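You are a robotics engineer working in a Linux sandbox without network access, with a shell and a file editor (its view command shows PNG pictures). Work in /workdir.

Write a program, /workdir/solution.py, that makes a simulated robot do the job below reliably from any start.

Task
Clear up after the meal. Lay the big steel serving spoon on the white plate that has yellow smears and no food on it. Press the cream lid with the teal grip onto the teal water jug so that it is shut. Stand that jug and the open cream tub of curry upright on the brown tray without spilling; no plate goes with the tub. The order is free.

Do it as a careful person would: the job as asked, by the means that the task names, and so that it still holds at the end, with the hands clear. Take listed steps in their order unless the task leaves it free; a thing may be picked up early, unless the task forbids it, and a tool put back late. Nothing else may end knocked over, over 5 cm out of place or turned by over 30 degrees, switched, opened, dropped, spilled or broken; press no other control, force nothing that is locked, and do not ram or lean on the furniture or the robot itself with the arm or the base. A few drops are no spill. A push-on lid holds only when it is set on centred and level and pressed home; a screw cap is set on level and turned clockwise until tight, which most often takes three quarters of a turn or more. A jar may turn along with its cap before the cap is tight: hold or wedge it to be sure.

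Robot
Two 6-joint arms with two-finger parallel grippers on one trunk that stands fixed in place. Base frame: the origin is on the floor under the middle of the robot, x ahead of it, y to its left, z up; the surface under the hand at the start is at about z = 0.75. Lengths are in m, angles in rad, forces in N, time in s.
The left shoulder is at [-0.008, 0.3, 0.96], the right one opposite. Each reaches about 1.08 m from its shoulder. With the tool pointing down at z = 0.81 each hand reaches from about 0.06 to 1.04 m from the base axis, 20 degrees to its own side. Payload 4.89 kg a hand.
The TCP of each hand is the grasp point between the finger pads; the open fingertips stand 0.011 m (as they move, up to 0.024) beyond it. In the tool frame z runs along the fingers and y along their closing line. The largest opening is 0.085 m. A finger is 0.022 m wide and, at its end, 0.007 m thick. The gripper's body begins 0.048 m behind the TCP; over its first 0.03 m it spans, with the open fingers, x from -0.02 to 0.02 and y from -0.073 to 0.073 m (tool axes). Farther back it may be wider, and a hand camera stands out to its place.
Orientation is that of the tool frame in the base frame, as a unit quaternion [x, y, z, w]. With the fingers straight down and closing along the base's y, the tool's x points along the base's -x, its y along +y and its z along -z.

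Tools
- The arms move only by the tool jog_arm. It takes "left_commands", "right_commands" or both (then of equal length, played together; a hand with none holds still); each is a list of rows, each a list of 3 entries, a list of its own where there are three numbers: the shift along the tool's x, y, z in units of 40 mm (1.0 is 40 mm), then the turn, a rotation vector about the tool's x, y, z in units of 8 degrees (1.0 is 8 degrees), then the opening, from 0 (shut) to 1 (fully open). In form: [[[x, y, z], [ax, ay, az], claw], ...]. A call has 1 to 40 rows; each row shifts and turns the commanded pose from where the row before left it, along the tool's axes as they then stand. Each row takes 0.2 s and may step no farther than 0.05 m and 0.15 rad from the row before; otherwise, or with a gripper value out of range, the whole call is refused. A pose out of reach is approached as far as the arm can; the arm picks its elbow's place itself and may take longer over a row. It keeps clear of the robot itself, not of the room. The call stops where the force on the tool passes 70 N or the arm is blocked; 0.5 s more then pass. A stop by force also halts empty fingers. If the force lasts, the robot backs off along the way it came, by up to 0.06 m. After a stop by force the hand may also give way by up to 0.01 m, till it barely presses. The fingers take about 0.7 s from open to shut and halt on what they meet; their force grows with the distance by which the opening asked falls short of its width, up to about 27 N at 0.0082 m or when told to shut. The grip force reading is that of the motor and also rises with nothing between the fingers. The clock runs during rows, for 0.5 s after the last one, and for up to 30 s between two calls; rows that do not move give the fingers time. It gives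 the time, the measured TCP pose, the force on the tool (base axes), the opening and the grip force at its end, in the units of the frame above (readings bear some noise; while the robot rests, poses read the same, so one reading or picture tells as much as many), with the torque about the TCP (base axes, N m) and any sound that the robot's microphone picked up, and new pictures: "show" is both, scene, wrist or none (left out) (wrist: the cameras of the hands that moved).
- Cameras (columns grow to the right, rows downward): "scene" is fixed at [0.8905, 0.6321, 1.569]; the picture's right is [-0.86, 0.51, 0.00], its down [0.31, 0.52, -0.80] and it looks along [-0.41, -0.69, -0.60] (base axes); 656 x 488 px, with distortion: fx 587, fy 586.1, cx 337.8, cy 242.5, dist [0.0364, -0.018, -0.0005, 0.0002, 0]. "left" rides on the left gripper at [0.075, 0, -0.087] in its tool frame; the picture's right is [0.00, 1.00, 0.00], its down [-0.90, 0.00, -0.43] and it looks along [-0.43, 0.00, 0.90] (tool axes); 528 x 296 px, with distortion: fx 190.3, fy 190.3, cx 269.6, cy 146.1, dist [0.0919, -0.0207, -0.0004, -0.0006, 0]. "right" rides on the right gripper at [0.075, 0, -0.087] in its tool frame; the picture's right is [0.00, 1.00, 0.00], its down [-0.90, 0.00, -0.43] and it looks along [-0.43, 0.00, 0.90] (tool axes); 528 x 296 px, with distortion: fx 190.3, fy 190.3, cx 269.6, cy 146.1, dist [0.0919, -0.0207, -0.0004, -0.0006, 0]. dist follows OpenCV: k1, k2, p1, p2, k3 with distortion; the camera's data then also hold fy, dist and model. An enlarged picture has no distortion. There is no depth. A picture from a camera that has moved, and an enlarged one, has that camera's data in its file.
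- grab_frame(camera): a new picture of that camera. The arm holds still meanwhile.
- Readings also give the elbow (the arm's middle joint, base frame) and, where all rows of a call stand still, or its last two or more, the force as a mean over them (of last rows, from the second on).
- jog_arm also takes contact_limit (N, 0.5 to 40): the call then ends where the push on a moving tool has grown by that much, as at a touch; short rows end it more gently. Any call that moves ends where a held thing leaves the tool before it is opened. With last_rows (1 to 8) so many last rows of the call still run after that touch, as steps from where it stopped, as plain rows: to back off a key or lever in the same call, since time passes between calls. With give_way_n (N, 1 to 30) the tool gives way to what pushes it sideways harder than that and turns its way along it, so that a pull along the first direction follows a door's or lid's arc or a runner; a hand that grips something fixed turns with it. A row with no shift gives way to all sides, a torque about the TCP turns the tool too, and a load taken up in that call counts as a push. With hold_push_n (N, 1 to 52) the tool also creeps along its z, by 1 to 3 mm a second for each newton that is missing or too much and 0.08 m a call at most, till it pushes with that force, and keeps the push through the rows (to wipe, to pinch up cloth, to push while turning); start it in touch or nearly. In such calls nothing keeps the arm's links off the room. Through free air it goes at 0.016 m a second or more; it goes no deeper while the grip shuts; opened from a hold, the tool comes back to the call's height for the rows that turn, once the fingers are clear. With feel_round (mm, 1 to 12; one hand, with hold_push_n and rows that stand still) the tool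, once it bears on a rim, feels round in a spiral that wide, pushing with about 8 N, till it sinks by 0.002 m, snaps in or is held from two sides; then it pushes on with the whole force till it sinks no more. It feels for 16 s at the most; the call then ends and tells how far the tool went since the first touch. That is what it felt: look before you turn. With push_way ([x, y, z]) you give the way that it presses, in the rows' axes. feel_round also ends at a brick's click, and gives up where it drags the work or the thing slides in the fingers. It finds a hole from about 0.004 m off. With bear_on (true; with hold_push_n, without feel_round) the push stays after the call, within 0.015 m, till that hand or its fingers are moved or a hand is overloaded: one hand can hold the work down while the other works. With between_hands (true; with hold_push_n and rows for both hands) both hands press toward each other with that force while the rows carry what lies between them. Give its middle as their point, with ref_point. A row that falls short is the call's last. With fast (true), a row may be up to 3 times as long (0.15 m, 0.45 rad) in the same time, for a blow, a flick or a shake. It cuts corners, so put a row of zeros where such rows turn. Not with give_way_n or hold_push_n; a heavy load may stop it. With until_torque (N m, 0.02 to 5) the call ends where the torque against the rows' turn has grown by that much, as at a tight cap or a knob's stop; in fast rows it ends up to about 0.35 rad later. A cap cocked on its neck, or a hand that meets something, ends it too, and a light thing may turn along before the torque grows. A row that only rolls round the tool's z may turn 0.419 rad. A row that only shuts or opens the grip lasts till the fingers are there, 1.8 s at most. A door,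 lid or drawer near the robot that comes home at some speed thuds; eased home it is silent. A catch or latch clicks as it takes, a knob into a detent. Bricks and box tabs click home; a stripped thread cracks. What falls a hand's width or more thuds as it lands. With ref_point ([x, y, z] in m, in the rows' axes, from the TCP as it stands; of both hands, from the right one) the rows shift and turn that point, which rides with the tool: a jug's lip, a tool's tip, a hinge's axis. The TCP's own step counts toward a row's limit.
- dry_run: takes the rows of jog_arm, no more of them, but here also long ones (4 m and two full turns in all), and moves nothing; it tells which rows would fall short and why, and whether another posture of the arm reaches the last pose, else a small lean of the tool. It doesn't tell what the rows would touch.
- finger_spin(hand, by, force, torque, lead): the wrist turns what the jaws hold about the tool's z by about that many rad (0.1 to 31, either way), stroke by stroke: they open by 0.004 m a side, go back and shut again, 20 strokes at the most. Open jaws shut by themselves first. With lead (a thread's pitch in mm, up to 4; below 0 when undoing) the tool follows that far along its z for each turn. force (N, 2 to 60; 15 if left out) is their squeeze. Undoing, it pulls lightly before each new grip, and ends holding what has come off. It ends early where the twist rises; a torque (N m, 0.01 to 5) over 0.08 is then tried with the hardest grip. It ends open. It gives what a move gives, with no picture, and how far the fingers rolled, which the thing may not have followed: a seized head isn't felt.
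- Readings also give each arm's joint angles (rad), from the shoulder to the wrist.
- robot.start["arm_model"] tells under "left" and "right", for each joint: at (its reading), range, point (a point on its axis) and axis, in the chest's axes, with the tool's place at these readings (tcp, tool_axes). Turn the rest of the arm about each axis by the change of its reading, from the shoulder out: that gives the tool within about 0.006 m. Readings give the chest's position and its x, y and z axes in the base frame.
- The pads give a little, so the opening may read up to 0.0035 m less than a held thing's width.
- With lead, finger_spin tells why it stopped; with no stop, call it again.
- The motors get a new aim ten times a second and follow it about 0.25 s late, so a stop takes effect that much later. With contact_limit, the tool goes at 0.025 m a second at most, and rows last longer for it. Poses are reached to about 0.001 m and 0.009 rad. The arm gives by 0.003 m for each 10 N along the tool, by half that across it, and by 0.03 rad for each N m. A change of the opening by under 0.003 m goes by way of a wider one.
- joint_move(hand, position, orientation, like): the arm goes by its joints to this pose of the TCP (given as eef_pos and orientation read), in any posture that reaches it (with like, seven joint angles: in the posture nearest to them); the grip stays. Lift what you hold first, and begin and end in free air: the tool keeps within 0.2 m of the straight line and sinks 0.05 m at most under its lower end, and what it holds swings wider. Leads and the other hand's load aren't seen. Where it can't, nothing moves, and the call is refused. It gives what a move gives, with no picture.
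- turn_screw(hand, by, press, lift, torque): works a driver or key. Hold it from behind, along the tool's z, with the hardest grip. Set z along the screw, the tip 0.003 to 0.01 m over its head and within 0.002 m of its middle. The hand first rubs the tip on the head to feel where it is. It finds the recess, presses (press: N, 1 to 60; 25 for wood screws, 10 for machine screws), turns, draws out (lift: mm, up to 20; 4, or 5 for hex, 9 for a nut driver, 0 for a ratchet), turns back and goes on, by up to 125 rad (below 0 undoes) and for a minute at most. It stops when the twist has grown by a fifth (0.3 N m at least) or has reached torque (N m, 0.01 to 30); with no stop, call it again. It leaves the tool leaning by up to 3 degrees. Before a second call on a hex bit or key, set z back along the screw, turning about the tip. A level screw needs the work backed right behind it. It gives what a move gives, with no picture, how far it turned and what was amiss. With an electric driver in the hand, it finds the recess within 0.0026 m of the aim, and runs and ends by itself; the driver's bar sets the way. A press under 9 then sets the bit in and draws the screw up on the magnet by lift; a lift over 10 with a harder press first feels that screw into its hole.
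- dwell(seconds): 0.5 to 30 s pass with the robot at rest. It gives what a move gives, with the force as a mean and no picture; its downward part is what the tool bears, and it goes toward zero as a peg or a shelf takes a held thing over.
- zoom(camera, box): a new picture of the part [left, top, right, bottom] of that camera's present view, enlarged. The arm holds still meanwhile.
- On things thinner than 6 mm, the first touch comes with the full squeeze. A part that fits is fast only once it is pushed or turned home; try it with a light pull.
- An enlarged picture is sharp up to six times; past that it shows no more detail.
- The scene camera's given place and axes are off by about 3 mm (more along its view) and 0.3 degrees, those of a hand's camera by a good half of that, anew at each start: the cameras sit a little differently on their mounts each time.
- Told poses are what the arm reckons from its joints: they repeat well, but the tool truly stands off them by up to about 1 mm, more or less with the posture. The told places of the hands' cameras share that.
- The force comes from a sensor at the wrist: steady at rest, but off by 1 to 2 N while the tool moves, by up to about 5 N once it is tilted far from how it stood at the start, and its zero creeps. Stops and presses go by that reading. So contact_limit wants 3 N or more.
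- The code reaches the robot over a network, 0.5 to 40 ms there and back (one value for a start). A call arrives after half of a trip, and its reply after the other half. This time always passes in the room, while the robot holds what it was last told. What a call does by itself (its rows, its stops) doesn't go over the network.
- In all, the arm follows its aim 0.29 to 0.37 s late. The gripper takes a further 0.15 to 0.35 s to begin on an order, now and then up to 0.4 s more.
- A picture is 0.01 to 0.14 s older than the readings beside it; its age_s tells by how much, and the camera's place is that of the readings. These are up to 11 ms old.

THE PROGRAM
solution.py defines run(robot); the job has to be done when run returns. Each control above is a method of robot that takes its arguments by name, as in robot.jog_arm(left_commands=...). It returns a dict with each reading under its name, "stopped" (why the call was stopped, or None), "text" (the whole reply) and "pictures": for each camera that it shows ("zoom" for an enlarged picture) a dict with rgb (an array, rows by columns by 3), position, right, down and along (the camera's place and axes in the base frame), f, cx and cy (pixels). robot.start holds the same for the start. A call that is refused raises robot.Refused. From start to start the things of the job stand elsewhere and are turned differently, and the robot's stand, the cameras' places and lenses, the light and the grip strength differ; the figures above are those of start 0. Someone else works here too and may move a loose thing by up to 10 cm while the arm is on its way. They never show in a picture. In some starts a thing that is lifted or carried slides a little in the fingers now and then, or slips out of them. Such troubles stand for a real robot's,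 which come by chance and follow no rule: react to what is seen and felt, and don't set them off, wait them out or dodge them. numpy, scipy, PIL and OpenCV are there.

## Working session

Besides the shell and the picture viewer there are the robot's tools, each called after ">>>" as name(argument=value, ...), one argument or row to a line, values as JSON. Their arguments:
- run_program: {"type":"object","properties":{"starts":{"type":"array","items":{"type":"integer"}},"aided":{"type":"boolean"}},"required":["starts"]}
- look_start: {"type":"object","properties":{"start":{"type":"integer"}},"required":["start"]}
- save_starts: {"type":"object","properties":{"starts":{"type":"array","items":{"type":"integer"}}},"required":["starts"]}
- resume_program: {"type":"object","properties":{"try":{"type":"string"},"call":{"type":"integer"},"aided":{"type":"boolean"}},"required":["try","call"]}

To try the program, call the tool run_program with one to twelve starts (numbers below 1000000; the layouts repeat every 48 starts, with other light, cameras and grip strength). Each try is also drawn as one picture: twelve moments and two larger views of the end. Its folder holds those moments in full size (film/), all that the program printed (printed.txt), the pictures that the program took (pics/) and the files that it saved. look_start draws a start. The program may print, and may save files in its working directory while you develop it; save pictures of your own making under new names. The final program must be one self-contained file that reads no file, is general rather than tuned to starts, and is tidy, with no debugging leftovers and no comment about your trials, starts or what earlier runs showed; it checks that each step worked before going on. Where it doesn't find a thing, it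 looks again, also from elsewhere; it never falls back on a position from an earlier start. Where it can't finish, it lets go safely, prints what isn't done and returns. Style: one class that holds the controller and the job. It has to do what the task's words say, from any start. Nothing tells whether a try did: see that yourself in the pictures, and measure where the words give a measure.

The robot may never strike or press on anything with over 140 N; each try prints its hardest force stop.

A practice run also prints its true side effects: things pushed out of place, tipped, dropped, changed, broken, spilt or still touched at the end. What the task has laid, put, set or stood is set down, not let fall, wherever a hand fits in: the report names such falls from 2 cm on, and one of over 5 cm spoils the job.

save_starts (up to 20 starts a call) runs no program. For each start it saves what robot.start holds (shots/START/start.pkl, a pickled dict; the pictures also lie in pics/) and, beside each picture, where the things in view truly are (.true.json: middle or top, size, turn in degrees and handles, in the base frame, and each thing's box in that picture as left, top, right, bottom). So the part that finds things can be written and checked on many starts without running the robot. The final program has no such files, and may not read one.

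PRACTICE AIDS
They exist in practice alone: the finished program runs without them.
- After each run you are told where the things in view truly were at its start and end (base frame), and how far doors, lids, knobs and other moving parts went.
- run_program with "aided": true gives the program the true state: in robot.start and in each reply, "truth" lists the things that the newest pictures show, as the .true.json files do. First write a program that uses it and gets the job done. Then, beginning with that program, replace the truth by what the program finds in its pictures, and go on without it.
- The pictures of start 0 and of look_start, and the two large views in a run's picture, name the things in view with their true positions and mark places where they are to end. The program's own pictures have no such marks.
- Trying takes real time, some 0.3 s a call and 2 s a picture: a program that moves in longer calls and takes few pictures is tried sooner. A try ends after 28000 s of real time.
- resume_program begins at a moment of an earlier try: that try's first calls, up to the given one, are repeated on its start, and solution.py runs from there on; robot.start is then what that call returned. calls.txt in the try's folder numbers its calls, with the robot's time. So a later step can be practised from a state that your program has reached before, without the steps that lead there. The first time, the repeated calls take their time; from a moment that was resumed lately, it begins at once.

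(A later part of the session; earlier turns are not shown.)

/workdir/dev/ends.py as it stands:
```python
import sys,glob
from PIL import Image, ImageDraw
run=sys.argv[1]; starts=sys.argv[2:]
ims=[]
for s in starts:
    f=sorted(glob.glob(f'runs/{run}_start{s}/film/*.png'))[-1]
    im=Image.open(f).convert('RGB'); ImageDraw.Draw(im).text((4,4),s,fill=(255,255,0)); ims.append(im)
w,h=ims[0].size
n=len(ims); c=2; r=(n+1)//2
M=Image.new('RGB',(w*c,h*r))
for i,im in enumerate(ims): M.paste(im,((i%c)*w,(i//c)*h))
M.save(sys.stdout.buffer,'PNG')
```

>>> run_program(
  starts=[912148,730246,129580,850990,172309,432504,704338,991067,873114,195881,557533,837965],
)

```text
start 912148: the program ran to its end; ended at 227 s after 148 calls; force stops 0; side effects: none; picture: runs/033_start912148/film.png
truly, at the start (base frame, m): serving spoon middle [0.717, -0.157, 0.78], turned -125.0 degrees; curry plate middle [0.296, -0.217, 0.764], turned -50.0 degrees; water jug middle [0.46, -0.314, 0.859], turned 28.0 degrees; canteen tray middle [0.472, 0.201, 0.761], turned -11.0 degrees; food tub middle [0.749, -0.345, 0.788], turned -52.0 degrees; jug lid middle [0.551, -0.47, 0.997], turned 2.0 degrees; water jug middle [0.529, -0.471, 0.869], turned 2.0 degrees; jug lid middle [0.47, -0.106, 0.764], turned -90.0 degrees; toothpick holder middle [0.279, -0.061, 0.764], turned -46.0 degrees; chicken scrap middle [0.63, -0.132, 0.765], turned -117.0 degrees; potato piece middle [0.726, -0.347, 0.777], turned -128.0 degrees; chicken bone middle [0.645, -0.139, 0.766], turned -142.0 degrees; holder cap middle [0.255, -0.084, 0.764], turned -49.0 degrees; chicken scrap middle [0.651, -0.159, 0.767], turned -70.0 degrees; chicken piece middle [0.756, -0.366, 0.776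], turned -28.0 degrees; chicken scrap middle [0.672, -0.145, 0.765], turned -105.0 degrees
truly, at the end (base frame, m): serving spoon middle [0.306, -0.226, 0.777], turned -44.0 degrees; curry plate middle [0.296, -0.217, 0.764], turned -50.0 degrees; water jug middle [0.361, 0.221, 0.863], turned 20.0 degrees; canteen tray middle [0.472, 0.201, 0.761], turned -11.0 degrees; food tub middle [0.566, 0.149, 0.787], turned -130.0 degrees; jug lid middle [0.551, -0.47, 0.997], turned 2.0 degrees
All done.

start 730246: the program ran to its end; ended at 220 s after 164 calls; force stops 0; side effects: none; picture: runs/033_start730246/film.png
truly, at the start (base frame, m): serving spoon middle [0.717, -0.057, 0.78], turned -125.0 degrees; curry plate middle [0.296, -0.117, 0.764], turned -50.0 degrees; water jug middle [0.46, -0.214, 0.859], turned 28.0 degrees; canteen tray middle [0.555, 0.298, 0.761], turned 4.0 degrees; food tub middle [0.749, -0.245, 0.788], turned -52.0 degrees; jug lid middle [0.551, -0.37, 0.997], turned 2.0 degrees; water jug middle [0.529, -0.371, 0.869], turned 2.0 degrees; potato piece middle [0.726, -0.247, 0.777], turned -128.0 degrees; chicken piece middle [0.756, -0.266, 0.776], turned -28.0 degrees; jug lid middle [0.47, -0.006, 0.764], turned -90.0 degrees; chicken piece middle [0.758, -0.228, 0.777], turned -50.0 degrees; underplate middle [0.752, -0.241, 0.764], turned -70.0 degrees; chicken scrap middle [0.63, -0.032, 0.765], turned -117.0 degrees; tub lid middle [0.825, -0.45, 0.754], turned -82.0 degrees; chicken bone middle [0.645, -0.039, 0.766], turned -142.0 degrees
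truly, at the end (base frame, m): serving spoon middle [0.304, -0.127, 0.777], turned -47.0 degrees; curry plate middle [0.296, -0.117, 0.764], turned -50.0 degrees; water jug middle [0.65, 0.344, 0.863], turned 34.0 degrees; canteen tray middle [0.555, 0.298, 0.761], turned 4.0 degrees; food tub middle [0.448, 0.332, 0.787], turned -56.0 degrees; jug lid middle [0.551, -0.37, 0.997], turned 2.0 degrees
All done.

start 129580: the program ran to its end; ended at 217 s after 150 calls; force stops 0; side effects: none; picture: runs/033_start129580/film.png
truly, at the start (base frame, m): serving spoon middle [0.717, -0.107, 0.78], turned -125.0 degrees; curry plate middle [0.296, -0.167, 0.764], turned -50.0 degrees; water jug middle [0.46, -0.264, 0.859], turned 28.0 degrees; canteen tray middle [0.482, 0.267, 0.761], turned 173.0 degrees; food tub middle [0.749, -0.295, 0.788], turned -52.0 degrees; jug lid middle [0.551, -0.42, 0.997], turned 2.0 degrees; water jug middle [0.529, -0.421, 0.869], turned 2.0 degrees
truly, at the end (base frame, m): serving spoon middle [0.305, -0.179, 0.777], turned -48.0 degrees; curry plate middle [0.296, -0.167, 0.764], turned -50.0 degrees; water jug middle [0.374, 0.318, 0.863], turned 26.0 degrees; canteen tray middle [0.482, 0.267, 0.761], turned 173.0 degrees; food tub middle [0.579, 0.218, 0.787], turned 114.0 degrees; jug lid middle [0.551, -0.42, 0.997], turned 2.0 degrees; jug lid middle [0.397, 0.328, 0.974], turned 25.0 degrees
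All done.

start 850990: the program ran to its end; ended at 224 s after 152 calls; force stops 0; side effects: none; picture: runs/033_start850990/film.png
truly, at the start (base frame, m): serving spoon middle [0.717, -0.107, 0.78], turned -125.0 degrees; curry plate middle [0.296, -0.167, 0.764], turned -50.0 degrees; water jug middle [0.46, -0.264, 0.859], turned 28.0 degrees; canteen tray middle [0.501, 0.283, 0.761], turned 174.0 degrees; food tub middle [0.749, -0.295, 0.788], turned -52.0 degrees; jug lid middle [0.551, -0.42, 0.997], turned 2.0 degrees; water jug middle [0.529, -0.421, 0.869], turned 2.0 degrees; potato piece middle [0.726, -0.297, 0.777], turned -128.0 degrees; jug lid middle [0.47, -0.056, 0.764], turned -90.0 degrees; chicken piece middle [0.756, -0.316, 0.776], turned -28.0 degrees
truly, at the end (base frame, m): serving spoon middle [0.307, -0.176, 0.777], turned -46.0 degrees; curry plate middle [0.296, -0.167, 0.764], turned -50.0 degrees; water jug middle [0.395, 0.333, 0.863], turned 27.0 degrees; canteen tray middle [0.501, 0.283, 0.761], turned 174.0 degrees; food tub middle [0.603, 0.238, 0.787], turned 114.0 degrees; jug lid middle [0.551, -0.42, 0.997], turned 2.0 degrees; jug lid middle [0.418, 0.344, 0.974], turned 26.0 degrees
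All done.

start 172309: the program ran to its end; ended at 222 s after 163 calls; force stops 0; side effects: none; picture: runs/033_start172309/film.png
truly, at the start (base frame, m): serving spoon middle [0.717, -0.057, 0.78], turned -125.0 degrees; curry plate middle [0.296, -0.117, 0.764], turned -50.0 degrees; water jug middle [0.46, -0.214, 0.859], turned 28.0 degrees; canteen tray middle [0.468, 0.32, 0.761], turned -12.0 degrees; food tub middle [0.749, -0.245, 0.788], turned -52.0 degrees; jug lid middle [0.551, -0.37, 0.997], turned 2.0 degrees; water jug middle [0.529, -0.371, 0.869], turned 2.0 degrees; chicken scrap middle [0.63, -0.032, 0.765], turned -117.0 degrees; jug lid middle [0.47, -0.006, 0.764], turned -90.0 degrees; chicken bone middle [0.645, -0.039, 0.766], turned -142.0 degrees; chicken scrap middle [0.672, -0.045, 0.765], turned -105.0 degrees; chicken scrap middle [0.651, -0.059, 0.767], turned -70.0 degrees; flatbread piece middle [0.665, -0.042, 0.758]; bread plate middle [0.675, -0.055, 0.764], turned -80.0 degrees
truly, at the end (base frame, m): serving spoon middle [0.304, -0.123, 0.777], turned -45.0 degrees; curry plate middle [0.296, -0.117, 0.764], turned -50.0 degrees; water jug middle [0.366, 0.381, 0.863], turned 35.0 degrees; canteen tray middle [0.468, 0.32, 0.761], turned -12.0 degrees; food tub middle [0.559, 0.265, 0.787], turned 123.0 degrees; jug lid middle [0.388, 0.396, 0.974], turned 35.0 degrees; jug lid middle [0.551, -0.37, 0.997], turned 2.0 degrees
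All done.

start 432504: the program ran to its end; ended at 251 s after 166 calls; force stops 0; side effects: none; picture: runs/033_start432504/film.png
truly, at the start (base frame, m): serving spoon middle [0.717, -0.107, 0.78], turned -125.0 degrees; curry plate middle [0.296, -0.167, 0.764], turned -50.0 degrees; water jug middle [0.46, -0.264, 0.859], turned 28.0 degrees; canteen tray middle [0.524, 0.263, 0.761], turned -179.0 degrees; food tub middle [0.749, -0.295, 0.788], turned -52.0 degrees; jug lid middle [0.551, -0.42, 0.997], turned 2.0 degrees; water jug middle [0.529, -0.421, 0.869], turned 2.0 degrees; potato piece middle [0.726, -0.297, 0.777], turned -128.0 degrees; chicken piece middle [0.756, -0.316, 0.776], turned -28.0 degrees; chicken piece middle [0.758, -0.278, 0.777], turned -50.0 degrees; underplate middle [0.752, -0.291, 0.764], turned -70.0 degrees; chicken scrap middle [0.651, -0.109, 0.767], turned -70.0 degrees; chicken bone middle [0.645, -0.089, 0.766], turned -142.0 degrees; bread plate middle [0.675, -0.105, 0.764], turned -80.0 degrees; chicken scrap middle [0.672, -0.095, 0.765], turned -105.0 degrees; chicken scrap middle [0.63, -0.082, 0.765], turned -117.0 degrees
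truly, at the end (base frame, m): serving spoon middle [0.313, -0.181, 0.775], turned -44.0 degrees; curry plate middle [0.296, -0.167, 0.764], turned -50.0 degrees; water jug middle [0.412, 0.301, 0.863], turned 33.0 degrees; canteen tray middle [0.524, 0.263, 0.761], turned -179.0 degrees; food tub middle [0.629, 0.23, 0.787], turned 121.0 degrees; jug lid middle [0.551, -0.42, 0.997], turned 2.0 degrees
Setback: the jug has slid in the fingers.
All done.

start 704338: the program ran to its end; ended at 221 s after 143 calls; force stops 0; side effects: none; picture: runs/033_start704338/film.png
truly, at the start (base frame, m): serving spoon middle [0.717, -0.157, 0.78], turned -125.0 degrees; curry plate middle [0.296, -0.217, 0.764], turned -50.0 degrees; water jug middle [0.46, -0.314, 0.859], turned 28.0 degrees; canteen tray middle [0.565, 0.182, 0.761], turned 174.0 degrees; food tub middle [0.749, -0.345, 0.788], turned -52.0 degrees; jug lid middle [0.551, -0.47, 0.997], turned 2.0 degrees; water jug middle [0.529, -0.471, 0.869], turned 2.0 degrees; potato piece middle [0.726, -0.347, 0.777], turned -128.0 degrees; chicken piece middle [0.756, -0.366, 0.776], turned -28.0 degrees; jug lid middle [0.47, -0.106, 0.764], turned -90.0 degrees; chicken piece middle [0.758, -0.328, 0.777], turned -50.0 degrees; tub lid middle [0.825, -0.55, 0.754], turned -82.0 degrees; underplate middle [0.752, -0.341, 0.764], turned -70.0 degrees; toothpick holder middle [0.279, -0.061, 0.764], turned -46.0 degrees; chicken scrap middle [0.63, -0.132, 0.765], turned -117.0 degrees; newspaper sheet middle [0.403, -0.711, 0.751], its own corners [[0.401, -0.582, 0.751], [0.276, -0.688, 0.752], [0.404, -0.84, 0.75], [0.53, -0.734, 0.753]], 100% lying open
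truly, at the end (base frame, m): serving spoon middle [0.308, -0.227, 0.776], turned -40.0 degrees; curry plate middle [0.296, -0.217, 0.764], turned -50.0 degrees; water jug middle [0.455, 0.193, 0.863], turned 25.0 degrees; canteen tray middle [0.565, 0.182, 0.761], turned 174.0 degrees; food tub middle [0.666, 0.135, 0.787], turned -156.0 degrees; jug lid middle [0.551, -0.47, 0.997], turned 2.0 degrees
All done.

start 991067: the program ran to its end; ended at 219 s after 153 calls; force stops 0; side effects: none; picture: runs/033_start991067/film.png
truly, at the start (base frame, m): serving spoon middle [0.717, -0.107, 0.78], turned -125.0 degrees; curry plate middle [0.296, -0.167, 0.764], turned -50.0 degrees; water jug middle [0.46, -0.264, 0.859], turned 28.0 degrees; canteen tray middle [0.516, 0.29, 0.761], turned 7.0 degrees; food tub middle [0.749, -0.295, 0.788], turned -52.0 degrees; jug lid middle [0.551, -0.42, 0.997], turned 2.0 degrees; water jug middle [0.529, -0.421, 0.869], turned 2.0 degrees; potato piece middle [0.726, -0.297, 0.777], turned -128.0 degrees; chicken scrap middle [0.63, -0.082, 0.765], turned -117.0 degrees; chicken bone middle [0.645, -0.089, 0.766], turned -142.0 degrees; jug lid middle [0.47, -0.056, 0.764], turned -90.0 degrees; chicken piece middle [0.756, -0.316, 0.776], turned -28.0 degrees; chicken scrap middle [0.672, -0.095, 0.765], turned -105.0 degrees; flatbread piece middle [0.665, -0.092, 0.758]; chicken scrap middle [0.651, -0.109, 0.767], turned -70.0 degrees; chicken piece middle [0.758, -0.278, 0.777], turned -50.0 degrees
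truly, at the end (base frame, m): serving spoon middle [0.307, -0.174, 0.777], turned -45.0 degrees; curry plate middle [0.296, -0.167, 0.764], turned -50.0 degrees; water jug middle [0.404, 0.321, 0.863], turned 24.0 degrees; canteen tray middle [0.516, 0.29, 0.761], turned 7.0 degrees; food tub middle [0.627, 0.268, 0.787], turned 127.0 degrees; jug lid middle [0.551, -0.42, 0.997], turned 2.0 degrees; jug lid middle [0.427, 0.331, 0.974], turned 26.0 degrees
All done.

start 873114: the program ran to its end; ended at 224 s after 158 calls; force stops 0; side effects: none; picture: runs/033_start873114/film.png
truly, at the start (base frame, m): serving spoon middle [0.717, -0.107, 0.78], turned -125.0 degrees; curry plate middle [0.296, -0.167, 0.764], turned -50.0 degrees; water jug middle [0.46, -0.264, 0.859], turned 28.0 degrees; canteen tray middle [0.488, 0.264, 0.761], turned -176.0 degrees; food tub middle [0.749, -0.295, 0.788], turned -52.0 degrees; jug lid middle [0.551, -0.42, 0.997], turned 2.0 degrees; water jug middle [0.529, -0.421, 0.869], turned 2.0 degrees; jug lid middle [0.47, -0.056, 0.764], turned -90.0 degrees; chicken scrap middle [0.63, -0.082, 0.765], turned -117.0 degrees; chicken bone middle [0.645, -0.089, 0.766], turned -142.0 degrees; chicken scrap middle [0.672, -0.095, 0.765], turned -105.0 degrees; chicken scrap middle [0.651, -0.109, 0.767], turned -70.0 degrees; flatbread piece middle [0.665, -0.092, 0.758]; bread plate middle [0.675, -0.105, 0.764], turned -80.0 degrees; potato piece middle [0.726, -0.297, 0.777], turned -128.0 degrees
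truly, at the end (base frame, m): serving spoon middle [0.309, -0.177, 0.776], turned -44.0 degrees; curry plate middle [0.296, -0.167, 0.764], turned -50.0 degrees; water jug middle [0.375, 0.296, 0.863], turned 21.0 degrees; canteen tray middle [0.488, 0.264, 0.761], turned -176.0 degrees; food tub middle [0.597, 0.235, 0.787], turned 124.0 degrees; jug lid middle [0.551, -0.42, 0.997], turned 2.0 degrees
All done.

start 195881: the program ran to its end; ended at 226 s after 148 calls; force stops 0; side effects: none; picture: runs/033_start195881/film.png
truly, at the start (base frame, m): serving spoon middle [0.717, -0.057, 0.78], turned -125.0 degrees; curry plate middle [0.296, -0.117, 0.764], turned -50.0 degrees; water jug middle [0.46, -0.214, 0.859], turned 28.0 degrees; canteen tray middle [0.519, 0.281, 0.761], turned 175.0 degrees; food tub middle [0.749, -0.245, 0.788], turned -52.0 degrees; jug lid middle [0.551, -0.37, 0.997], turned 2.0 degrees; water jug middle [0.529, -0.371, 0.869], turned 2.0 degrees; potato piece middle [0.726, -0.247, 0.777], turned -128.0 degrees; chicken piece middle [0.756, -0.266, 0.776], turned -28.0 degrees; chicken piece middle [0.758, -0.228, 0.777], turned -50.0 degrees; underplate middle [0.752, -0.241, 0.764], turned -70.0 degrees; yoghurt plate middle [0.296, -0.305, 0.764], turned -15.0 degrees
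truly, at the end (base frame, m): serving spoon middle [0.303, -0.125, 0.777], turned -43.0 degrees; curry plate middle [0.296, -0.117, 0.764], turned -50.0 degrees; water jug middle [0.401, 0.251, 0.863], turned 24.0 degrees; canteen tray middle [0.519, 0.281, 0.761], turned 175.0 degrees; food tub middle [0.617, 0.235, 0.787], turned -140.0 degrees; jug lid middle [0.551, -0.37, 0.997], turned 2.0 degrees
All done.

start 557533: the program ran to its end; ended at 232 s after 160 calls; force stops 0; side effects: none; picture: runs/033_start557533/film.png
truly, at the start (base frame, m): serving spoon middle [0.767, -0.107, 0.78], turned -125.0 degrees; curry plate middle [0.346, -0.167, 0.764], turned -50.0 degrees; water jug middle [0.51, -0.264, 0.859], turned 28.0 degrees; canteen tray middle [0.632, 0.223, 0.761], turned 179.0 degrees; food tub middle [0.799, -0.295, 0.788], turned -52.0 degrees; jug lid middle [0.601, -0.42, 0.997], turned 2.0 degrees; water jug middle [0.579, -0.421, 0.869], turned 2.0 degrees; yoghurt plate middle [0.346, -0.355, 0.764], turned -15.0 degrees
truly, at the end (base frame, m): serving spoon middle [0.356, -0.174, 0.777], turned -42.0 degrees; curry plate middle [0.346, -0.167, 0.764], turned -50.0 degrees; water jug middle [0.731, 0.22, 0.863], turned 31.0 degrees; canteen tray middle [0.632, 0.223, 0.761], turned 179.0 degrees; food tub middle [0.532, 0.269, 0.787], turned -31.0 degrees; jug lid middle [0.601, -0.42, 0.997], turned 2.0 degrees
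All done.

start 837965: the program ran to its end; ended at 225 s after 163 calls; force stops 0; side effects: none; picture: runs/033_start837965/film.png
truly, at the start (base frame, m): serving spoon middle [0.717, -0.107, 0.78], turned -125.0 degrees; curry plate middle [0.296, -0.167, 0.764], turned -50.0 degrees; water jug middle [0.46, -0.264, 0.859], turned 28.0 degrees; canteen tray middle [0.488, 0.288, 0.761], turned -171.0 degrees; food tub middle [0.749, -0.295, 0.788], turned -52.0 degrees; jug lid middle [0.551, -0.42, 0.997], turned 2.0 degrees; water jug middle [0.529, -0.421, 0.869], turned 2.0 degrees; potato piece middle [0.727, -0.297, 0.777], turned -128.0 degrees; jug lid middle [0.47, -0.056, 0.764], turned -90.0 degrees; chicken piece middle [0.756, -0.316, 0.776], turned -28.0 degrees; chicken piece middle [0.758, -0.278, 0.777], turned -50.0 degrees; underplate middle [0.752, -0.291, 0.764], turned -70.0 degrees
truly, at the end (base frame, m): serving spoon middle [0.308, -0.18, 0.776], turned -48.0 degrees; curry plate middle [0.296, -0.167, 0.764], turned -50.0 degrees; water jug middle [0.371, 0.309, 0.863], turned 25.0 degrees; canteen tray middle [0.488, 0.288, 0.761], turned -171.0 degrees; food tub middle [0.596, 0.276, 0.787], turned 127.0 degrees; jug lid middle [0.551, -0.42, 0.997], turned 2.0 degrees
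All done.
```

```bash
cd /workdir && python3 dev/ends.py 033 912148 730246 129580 850990 172309 432504 > view/m1.png; python3 dev/ends.py 033 704338 991067 873114 195881 557533 837965 > view/m2.png; grep -c -i "snap" runs/033_*/calls.txt | head -3; tail -3 runs/033_start912148/calls.txt | cut -c1-200
```

```text
runs/033_start129580/calls.txt:0
runs/033_start172309/calls.txt:0
runs/033_start195881/calls.txt:0
146 221.1 s zoom
147 225.8 s jog_arm
148 226.7 s jog_arm
```

View /workdir/view/m1.png

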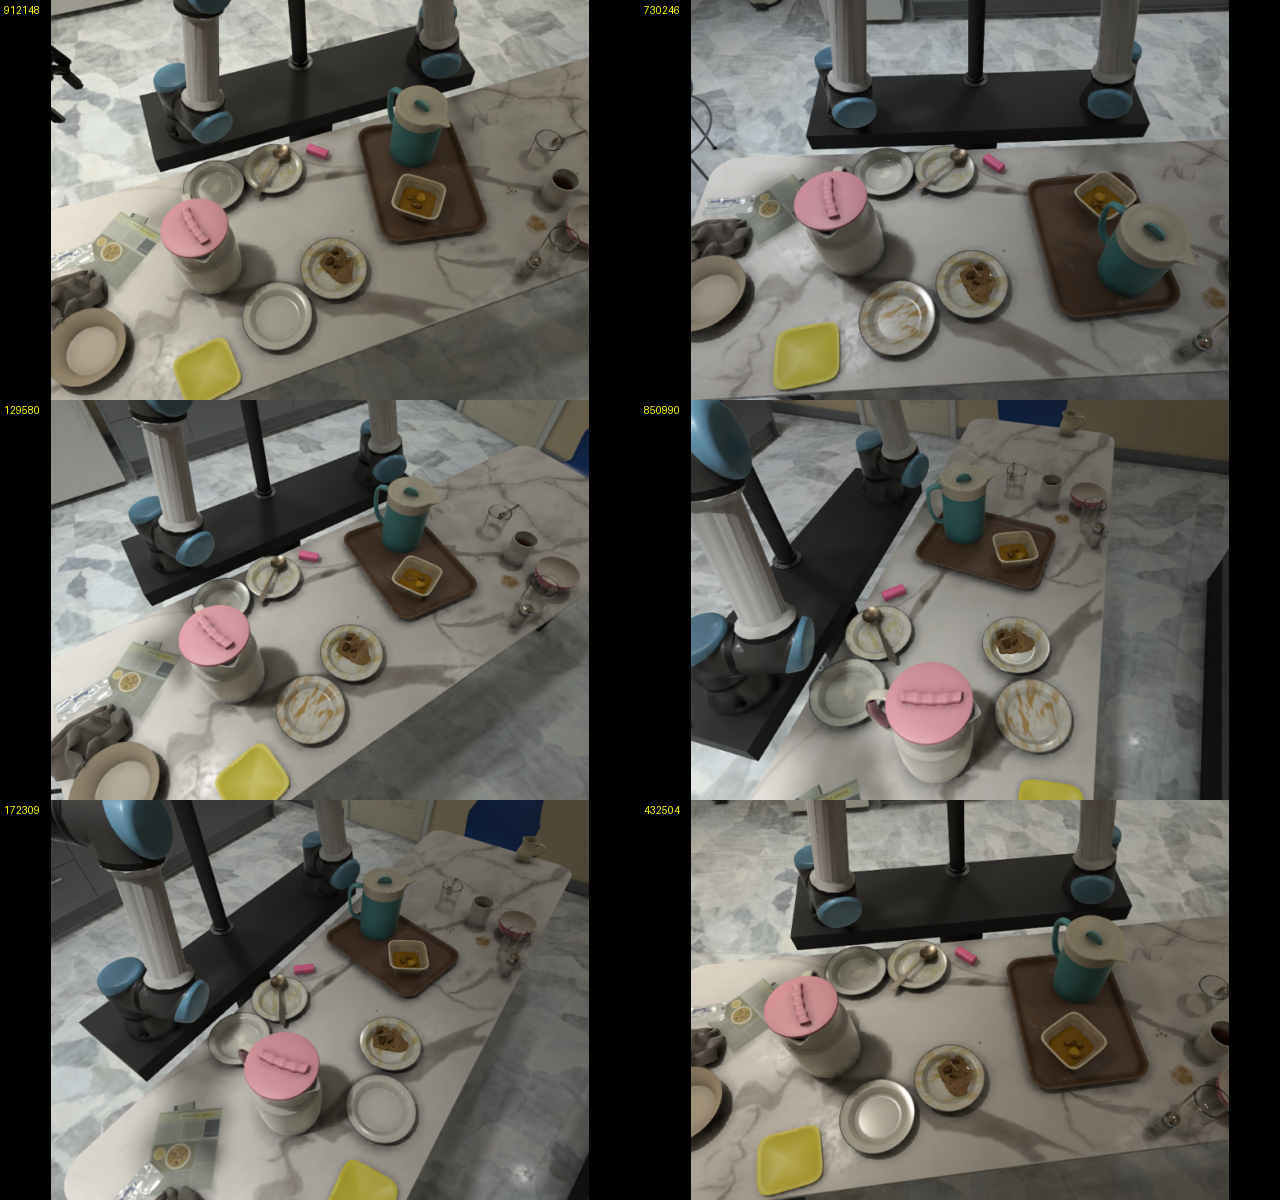

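View /workdir/view/m2.png

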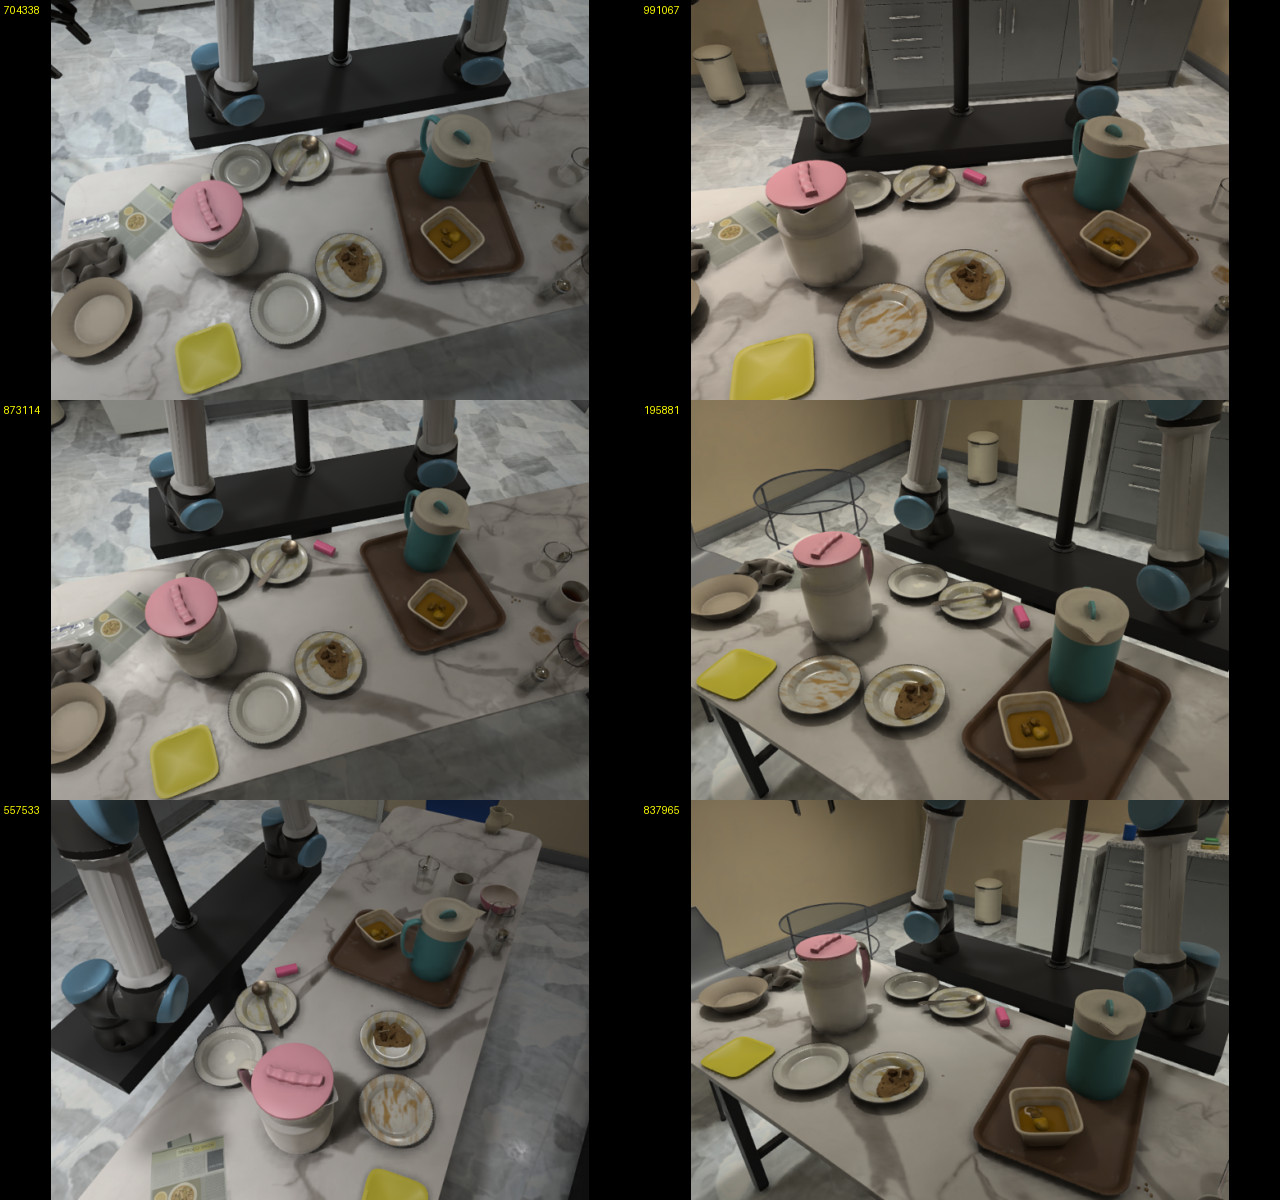

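>>> run_program(
  starts=[93492,640334,920997,957339,839942,394579,349496,905553,747602,638067,222407,609274],
)

```text
start 93492: the program ran to its end; ended at 216 s after 155 calls; force stops 0; side effects: none; picture: runs/034_start93492/film.png
truly, at the start (base frame, m): serving spoon middle [0.717, -0.107, 0.78], turned -125.0 degrees; curry plate middle [0.296, -0.167, 0.764], turned -50.0 degrees; water jug middle [0.46, -0.264, 0.859], turned 28.0 degrees; canteen tray middle [0.584, 0.241, 0.761], turned -176.0 degrees; food tub middle [0.749, -0.295, 0.788], turned -52.0 degrees; jug lid middle [0.551, -0.42, 0.997], turned 2.0 degrees; water jug middle [0.529, -0.421, 0.869], turned 2.0 degrees; jug lid middle [0.47, -0.056, 0.764], turned -90.0 degrees; chicken scrap middle [0.63, -0.082, 0.765], turned -117.0 degrees; chicken bone middle [0.645, -0.089, 0.766], turned -142.0 degrees; chicken scrap middle [0.672, -0.095, 0.765], turned -105.0 degrees; chicken scrap middle [0.651, -0.109, 0.767], turned -70.0 degrees; flatbread piece middle [0.665, -0.092, 0.758]; bread plate middle [0.675, -0.105, 0.764], turned -80.0 degrees
truly, at the end (base frame, m): serving spoon middle [0.31, -0.176, 0.776], turned -29.0 degrees; curry plate middle [0.296, -0.167, 0.764], turned -50.0 degrees; water jug middle [0.682, 0.245, 0.863], turned 36.0 degrees; canteen tray middle [0.584, 0.241, 0.761], turned -176.0 degrees; food tub middle [0.48, 0.279, 0.787], turned -27.0 degrees; jug lid middle [0.551, -0.42, 0.997], turned 2.0 degrees
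All done.

start 640334: the program ran to its end; ended at 219 s after 149 calls; force stops 0; side effects: none; picture: runs/034_start640334/film.png
truly, at the start (base frame, m): serving spoon middle [0.717, -0.157, 0.78], turned -125.0 degrees; curry plate middle [0.296, -0.217, 0.764], turned -50.0 degrees; water jug middle [0.46, -0.314, 0.859], turned 28.0 degrees; canteen tray middle [0.519, 0.216, 0.761], turned -164.0 degrees; food tub middle [0.749, -0.345, 0.788], turned -52.0 degrees; jug lid middle [0.551, -0.47, 0.997], turned 2.0 degrees; water jug middle [0.529, -0.471, 0.869], turned 2.0 degrees; yoghurt plate middle [0.296, -0.405, 0.764], turned -15.0 degrees; jug lid middle [0.47, -0.106, 0.764], turned -90.0 degrees
truly, at the end (base frame, m): serving spoon middle [0.31, -0.227, 0.776], turned -48.0 degrees; curry plate middle [0.296, -0.217, 0.764], turned -50.0 degrees; water jug middle [0.404, 0.227, 0.863], turned 33.0 degrees; canteen tray middle [0.519, 0.216, 0.761], turned -164.0 degrees; food tub middle [0.631, 0.215, 0.787], turned -59.0 degrees; jug lid middle [0.551, -0.47, 0.997], turned 2.0 degrees
All done.

start 920997: the program ran to its end; ended at 218 s after 152 calls; force stops 0; side effects: none; picture: runs/034_start920997/film.png
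truly, at the start (base frame, m): serving spoon middle [0.717, -0.107, 0.78], turned -125.0 degrees; curry plate middle [0.296, -0.167, 0.764], turned -50.0 degrees; water jug middle [0.46, -0.264, 0.859], turned 28.0 degrees; canteen tray middle [0.467, 0.237, 0.761], turned 171.0 degrees; food tub middle [0.749, -0.295, 0.788], turned -52.0 degrees; jug lid middle [0.551, -0.42, 0.997], turned 2.0 degrees; water jug middle [0.529, -0.421, 0.869], turned 2.0 degrees; potato piece middle [0.726, -0.297, 0.777], turned -128.0 degrees; chicken piece middle [0.756, -0.316, 0.776], turned -28.0 degrees; chicken piece middle [0.758, -0.278, 0.777], turned -50.0 degrees; underplate middle [0.752, -0.291, 0.764], turned -70.0 degrees; jug lid middle [0.47, -0.056, 0.764], turned -90.0 degrees; tub lid middle [0.825, -0.5, 0.754], turned -82.0 degrees; toothpick holder middle [0.279, -0.011, 0.764], turned -46.0 degrees
truly, at the end (base frame, m): serving spoon middle [0.305, -0.176, 0.777], turned -44.0 degrees; curry plate middle [0.296, -0.167, 0.764], turned -50.0 degrees; water jug middle [0.359, 0.292, 0.863], turned 23.0 degrees; canteen tray middle [0.467, 0.237, 0.761], turned 171.0 degrees; food tub middle [0.563, 0.186, 0.787], turned 112.0 degrees; jug lid middle [0.551, -0.42, 0.997], turned 2.0 degrees
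All done.

start 957339: the program ran to its end; ended at 225 s after 157 calls; force stops 0; side effects: none; picture: runs/034_start957339/film.png
truly, at the start (base frame, m): serving spoon middle [0.717, -0.107, 0.78], turned -125.0 degrees; curry plate middle [0.296, -0.167, 0.764], turned -50.0 degrees; water jug middle [0.46, -0.264, 0.859], turned 28.0 degrees; canteen tray middle [0.469, 0.285, 0.761], turned 172.0 degrees; food tub middle [0.749, -0.295, 0.788], turned -52.0 degrees; jug lid middle [0.551, -0.42, 0.997], turned 2.0 degrees; water jug middle [0.529, -0.421, 0.869], turned 2.0 degrees; jug lid middle [0.47, -0.056, 0.764], turned -90.0 degrees
truly, at the end (base frame, m): serving spoon middle [0.308, -0.175, 0.777], turned -44.0 degrees; curry plate middle [0.296, -0.167, 0.764], turned -50.0 degrees; water jug middle [0.362, 0.317, 0.863], turned 22.0 degrees; canteen tray middle [0.469, 0.285, 0.761], turned 172.0 degrees; food tub middle [0.567, 0.214, 0.787], turned 112.0 degrees; jug lid middle [0.551, -0.42, 0.997], turned 2.0 degrees; jug lid middle [0.385, 0.326, 0.974], turned 21.0 degrees
All done.

start 839942: the program ran to its end; ended at 215 s after 157 calls; force stops 0; side effects: none; picture: runs/034_start839942/film.png
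truly, at the start (base frame, m): serving spoon middle [0.717, -0.057, 0.78], turned -125.0 degrees; curry plate middle [0.296, -0.117, 0.764], turned -50.0 degrees; water jug middle [0.46, -0.214, 0.859], turned 28.0 degrees; canteen tray middle [0.468, 0.331, 0.761], turned -179.0 degrees; food tub middle [0.749, -0.245, 0.788], turned -52.0 degrees; jug lid middle [0.551, -0.37, 0.997], turned 2.0 degrees; water jug middle [0.529, -0.371, 0.869], turned 2.0 degrees; potato piece middle [0.726, -0.247, 0.777], turned -128.0 degrees; chicken piece middle [0.756, -0.266, 0.776], turned -28.0 degrees; chicken piece middle [0.758, -0.228, 0.777], turned -50.0 degrees; underplate middle [0.752, -0.241, 0.764], turned -70.0 degrees; jug lid middle [0.47, -0.006, 0.764], turned -90.0 degrees
truly, at the end (base frame, m): serving spoon middle [0.304, -0.124, 0.777], turned -43.0 degrees; curry plate middle [0.296, -0.117, 0.764], turned -50.0 degrees; water jug middle [0.378, 0.394, 0.863], turned -4.0 degrees; canteen tray middle [0.468, 0.331, 0.761], turned -179.0 degrees; food tub middle [0.57, 0.298, 0.787], turned 136.0 degrees; jug lid middle [0.403, 0.392, 0.974], turned -5.0 degrees; jug lid middle [0.551, -0.37, 0.997], turned 2.0 degrees
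All done.

start 394579: the program ran to its end; ended at 222 s after 151 calls; force stops 0; side effects: none; picture: runs/034_start394579/film.png
truly, at the start (base frame, m): serving spoon middle [0.717, -0.107, 0.78], turned -125.0 degrees; curry plate middle [0.296, -0.167, 0.764], turned -50.0 degrees; water jug middle [0.46, -0.264, 0.859], turned 28.0 degrees; canteen tray middle [0.533, 0.261, 0.761], turned -13.0 degrees; food tub middle [0.749, -0.295, 0.788], turned -52.0 degrees; jug lid middle [0.551, -0.42, 0.997], turned 2.0 degrees; water jug middle [0.529, -0.421, 0.869], turned 2.0 degrees; jug lid middle [0.47, -0.056, 0.764], turned -90.0 degrees
truly, at the end (base frame, m): serving spoon middle [0.305, -0.175, 0.777], turned -48.0 degrees; curry plate middle [0.296, -0.167, 0.764], turned -50.0 degrees; water jug middle [0.436, 0.326, 0.863], turned 34.0 degrees; canteen tray middle [0.533, 0.261, 0.761], turned -13.0 degrees; food tub middle [0.628, 0.206, 0.787], turned 122.0 degrees; jug lid middle [0.551, -0.42, 0.997], turned 2.0 degrees; jug lid middle [0.457, 0.34, 0.974], turned 34.0 degrees
All done.

start 349496: the program ran to its end; ended at 222 s after 151 calls; force stops 0; side effects: none; picture: runs/034_start349496/film.png
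truly, at the start (base frame, m): serving spoon middle [0.717, -0.107, 0.78], turned -125.0 degrees; curry plate middle [0.296, -0.167, 0.764], turned -50.0 degrees; water jug middle [0.46, -0.264, 0.859], turned 28.0 degrees; canteen tray middle [0.552, 0.254, 0.761], turned 174.0 degrees; food tub middle [0.749, -0.295, 0.788], turned -52.0 degrees; jug lid middle [0.551, -0.42, 0.997], turned 2.0 degrees; water jug middle [0.529, -0.421, 0.869], turned 2.0 degrees; yoghurt plate middle [0.296, -0.355, 0.764], turned -15.0 degrees; potato piece middle [0.726, -0.297, 0.777], turned -128.0 degrees; chicken scrap middle [0.651, -0.109, 0.767], turned -70.0 degrees; chicken scrap middle [0.63, -0.082, 0.765], turned -117.0 degrees; chicken bone middle [0.645, -0.089, 0.766], turned -142.0 degrees; jug lid middle [0.47, -0.056, 0.764], turned -90.0 degrees; chicken scrap middle [0.672, -0.095, 0.765], turned -105.0 degrees; bread plate middle [0.675, -0.105, 0.764], turned -80.0 degrees; chicken piece middle [0.758, -0.278, 0.777], turned -50.0 degrees
truly, at the end (base frame, m): serving spoon middle [0.306, -0.176, 0.777], turned -46.0 degrees; curry plate middle [0.296, -0.167, 0.764], turned -50.0 degrees; water jug middle [0.444, 0.306, 0.863], turned 26.0 degrees; canteen tray middle [0.552, 0.254, 0.761], turned 174.0 degrees; food tub middle [0.653, 0.211, 0.787], turned 114.0 degrees; jug lid middle [0.551, -0.42, 0.997], turned 2.0 degrees
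All done.

start 905553: the program ran to its end; ended at 238 s after 166 calls; force stops 0; side effects: none; picture: runs/034_start905553/film.png
truly, at the start (base frame, m): serving spoon middle [0.767, -0.107, 0.78], turned -125.0 degrees; curry plate middle [0.346, -0.167, 0.764], turned -50.0 degrees; water jug middle [0.51, -0.264, 0.859], turned 28.0 degrees; canteen tray middle [0.619, 0.264, 0.761], turned 4.0 degrees; food tub middle [0.799, -0.295, 0.788], turned -52.0 degrees; jug lid middle [0.601, -0.42, 0.997], turned 2.0 degrees; water jug middle [0.579, -0.421, 0.869], turned 2.0 degrees; yoghurt plate middle [0.346, -0.355, 0.764], turned -15.0 degrees; potato piece middle [0.776, -0.297, 0.777], turned -128.0 degrees; jug lid middle [0.52, -0.056, 0.764], turned -90.0 degrees; toothpick holder middle [0.329, -0.011, 0.764], turned -46.0 degrees; chicken piece middle [0.806, -0.316, 0.776], turned -28.0 degrees; chicken piece middle [0.808, -0.278, 0.777], turned -50.0 degrees; underplate middle [0.802, -0.291, 0.764], turned -70.0 degrees; holder cap middle [0.305, -0.034, 0.764], turned -49.0 degrees; chicken scrap middle [0.701, -0.109, 0.767], turned -70.0 degrees
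truly, at the end (base frame, m): serving spoon middle [0.354, -0.174, 0.777], turned -43.0 degrees; curry plate middle [0.346, -0.167, 0.764], turned -50.0 degrees; water jug middle [0.719, 0.268, 0.863], turned 35.0 degrees; canteen tray middle [0.619, 0.264, 0.761], turned 4.0 degrees; food tub middle [0.515, 0.299, 0.787], turned -26.0 degrees; jug lid middle [0.601, -0.42, 0.997], turned 2.0 degrees
All done.

start 747602: the program ran to its end; ended at 261 s after 167 calls; force stops 0; side effects: none; picture: runs/034_start747602/film.png
truly, at the start (base frame, m): serving spoon middle [0.717, -0.107, 0.78], turned -125.0 degrees; curry plate middle [0.296, -0.167, 0.764], turned -50.0 degrees; water jug middle [0.46, -0.264, 0.859], turned 28.0 degrees; canteen tray middle [0.519, 0.223, 0.761], turned 178.0 degrees; food tub middle [0.749, -0.295, 0.788], turned -52.0 degrees; jug lid middle [0.551, -0.42, 0.997], turned 2.0 degrees; water jug middle [0.529, -0.421, 0.869], turned 2.0 degrees; yoghurt plate middle [0.296, -0.355, 0.764], turned -15.0 degrees; potato piece middle [0.726, -0.297, 0.777], turned -128.0 degrees; toothpick holder middle [0.279, -0.011, 0.764], turned -46.0 degrees
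truly, at the end (base frame, m): serving spoon middle [0.309, -0.177, 0.776], turned -42.0 degrees; curry plate middle [0.296, -0.167, 0.764], turned -50.0 degrees; water jug middle [0.408, 0.227, 0.863], turned 30.0 degrees; canteen tray middle [0.519, 0.223, 0.761], turned 178.0 degrees; food tub middle [0.622, 0.184, 0.787], turned 118.0 degrees; jug lid middle [0.551, -0.42, 0.997], turned 2.0 degrees
Setback: the jug has slid in the fingers.
All done.

start 638067: the program ran to its end; ended at 237 s after 155 calls; force stops 0; side effects: none; picture: runs/034_start638067/film.png
truly, at the start (base frame, m): serving spoon middle [0.717, -0.107, 0.78], turned -125.0 degrees; curry plate middle [0.296, -0.167, 0.764], turned -50.0 degrees; water jug middle [0.46, -0.264, 0.859], turned 28.0 degrees; canteen tray middle [0.568, 0.219, 0.761], turned 0.0 degrees; food tub middle [0.749, -0.295, 0.788], turned -52.0 degrees; jug lid middle [0.551, -0.42, 0.997], turned 2.0 degrees; water jug middle [0.529, -0.421, 0.869], turned 2.0 degrees; potato piece middle [0.726, -0.297, 0.777], turned -128.0 degrees; jug lid middle [0.47, -0.056, 0.764], turned -90.0 degrees; chicken piece middle [0.756, -0.316, 0.776], turned -28.0 degrees; chicken scrap middle [0.63, -0.082, 0.765], turned -117.0 degrees; chicken bone middle [0.645, -0.089, 0.766], turned -142.0 degrees; chicken piece middle [0.758, -0.278, 0.777], turned -50.0 degrees; underplate middle [0.752, -0.291, 0.764], turned -70.0 degrees; chicken scrap middle [0.651, -0.109, 0.767], turned -70.0 degrees; chicken scrap middle [0.672, -0.095, 0.765], turned -105.0 degrees
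truly, at the end (base frame, m): serving spoon middle [0.305, -0.176, 0.777], turned -44.0 degrees; curry plate middle [0.296, -0.167, 0.764], turned -50.0 degrees; water jug middle [0.456, 0.22, 0.863], turned 32.0 degrees; canteen tray middle [0.568, 0.219, 0.761], turned 0.0 degrees; food tub middle [0.672, 0.185, 0.787], turned 120.0 degrees; jug lid middle [0.551, -0.42, 0.997], turned 2.0 degrees
All done.

start 222407: the program ran to its end; ended at 220 s after 159 calls; force stops 0; side effects: none; picture: runs/034_start222407/film.png
truly, at the start (base frame, m): serving spoon middle [0.717, -0.107, 0.78], turned -125.0 degrees; curry plate middle [0.296, -0.167, 0.764], turned -50.0 degrees; water jug middle [0.46, -0.264, 0.859], turned 28.0 degrees; canteen tray middle [0.455, 0.249, 0.761], turned -2.0 degrees; food tub middle [0.749, -0.295, 0.788], turned -52.0 degrees; jug lid middle [0.551, -0.42, 0.997], turned 2.0 degrees; water jug middle [0.529, -0.421, 0.869], turned 2.0 degrees; jug lid middle [0.47, -0.056, 0.764], turned -90.0 degrees; yoghurt plate middle [0.296, -0.355, 0.764], turned -15.0 degrees; chicken scrap middle [0.63, -0.082, 0.765], turned -117.0 degrees
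truly, at the end (base frame, m): serving spoon middle [0.307, -0.174, 0.777], turned -45.0 degrees; curry plate middle [0.296, -0.167, 0.764], turned -50.0 degrees; water jug middle [0.344, 0.296, 0.863], turned 15.0 degrees; canteen tray middle [0.455, 0.249, 0.761], turned -2.0 degrees; food tub middle [0.559, 0.188, 0.787], turned 119.0 degrees; jug lid middle [0.551, -0.42, 0.997], turned 2.0 degrees
All done.

start 609274: the program ran to its end; ended at 224 s after 154 calls; force stops 0; side effects: none; picture: runs/034_start609274/film.png
truly, at the start (base frame, m): serving spoon middle [0.767, -0.107, 0.78], turned -125.0 degrees; curry plate middle [0.346, -0.167, 0.764], turned -50.0 degrees; water jug middle [0.51, -0.264, 0.859], turned 28.0 degrees; canteen tray middle [0.558, 0.261, 0.761], turned -175.0 degrees; food tub middle [0.799, -0.295, 0.788], turned -52.0 degrees; jug lid middle [0.601, -0.42, 0.997], turned 2.0 degrees; water jug middle [0.579, -0.421, 0.869], turned 2.0 degrees; jug lid middle [0.52, -0.056, 0.764], turned -90.0 degrees; toothpick holder middle [0.329, -0.011, 0.764], turned -46.0 degrees; holder cap middle [0.305, -0.034, 0.764], turned -49.0 degrees
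truly, at the end (base frame, m): serving spoon middle [0.353, -0.176, 0.777], turned -47.0 degrees; curry plate middle [0.346, -0.167, 0.764], turned -50.0 degrees; water jug middle [0.448, 0.215, 0.863], turned 21.0 degrees; canteen tray middle [0.558, 0.261, 0.761], turned -175.0 degrees; food tub middle [0.664, 0.235, 0.787], turned -70.0 degrees; jug lid middle [0.601, -0.42, 0.997], turned 2.0 degrees
All done.
```

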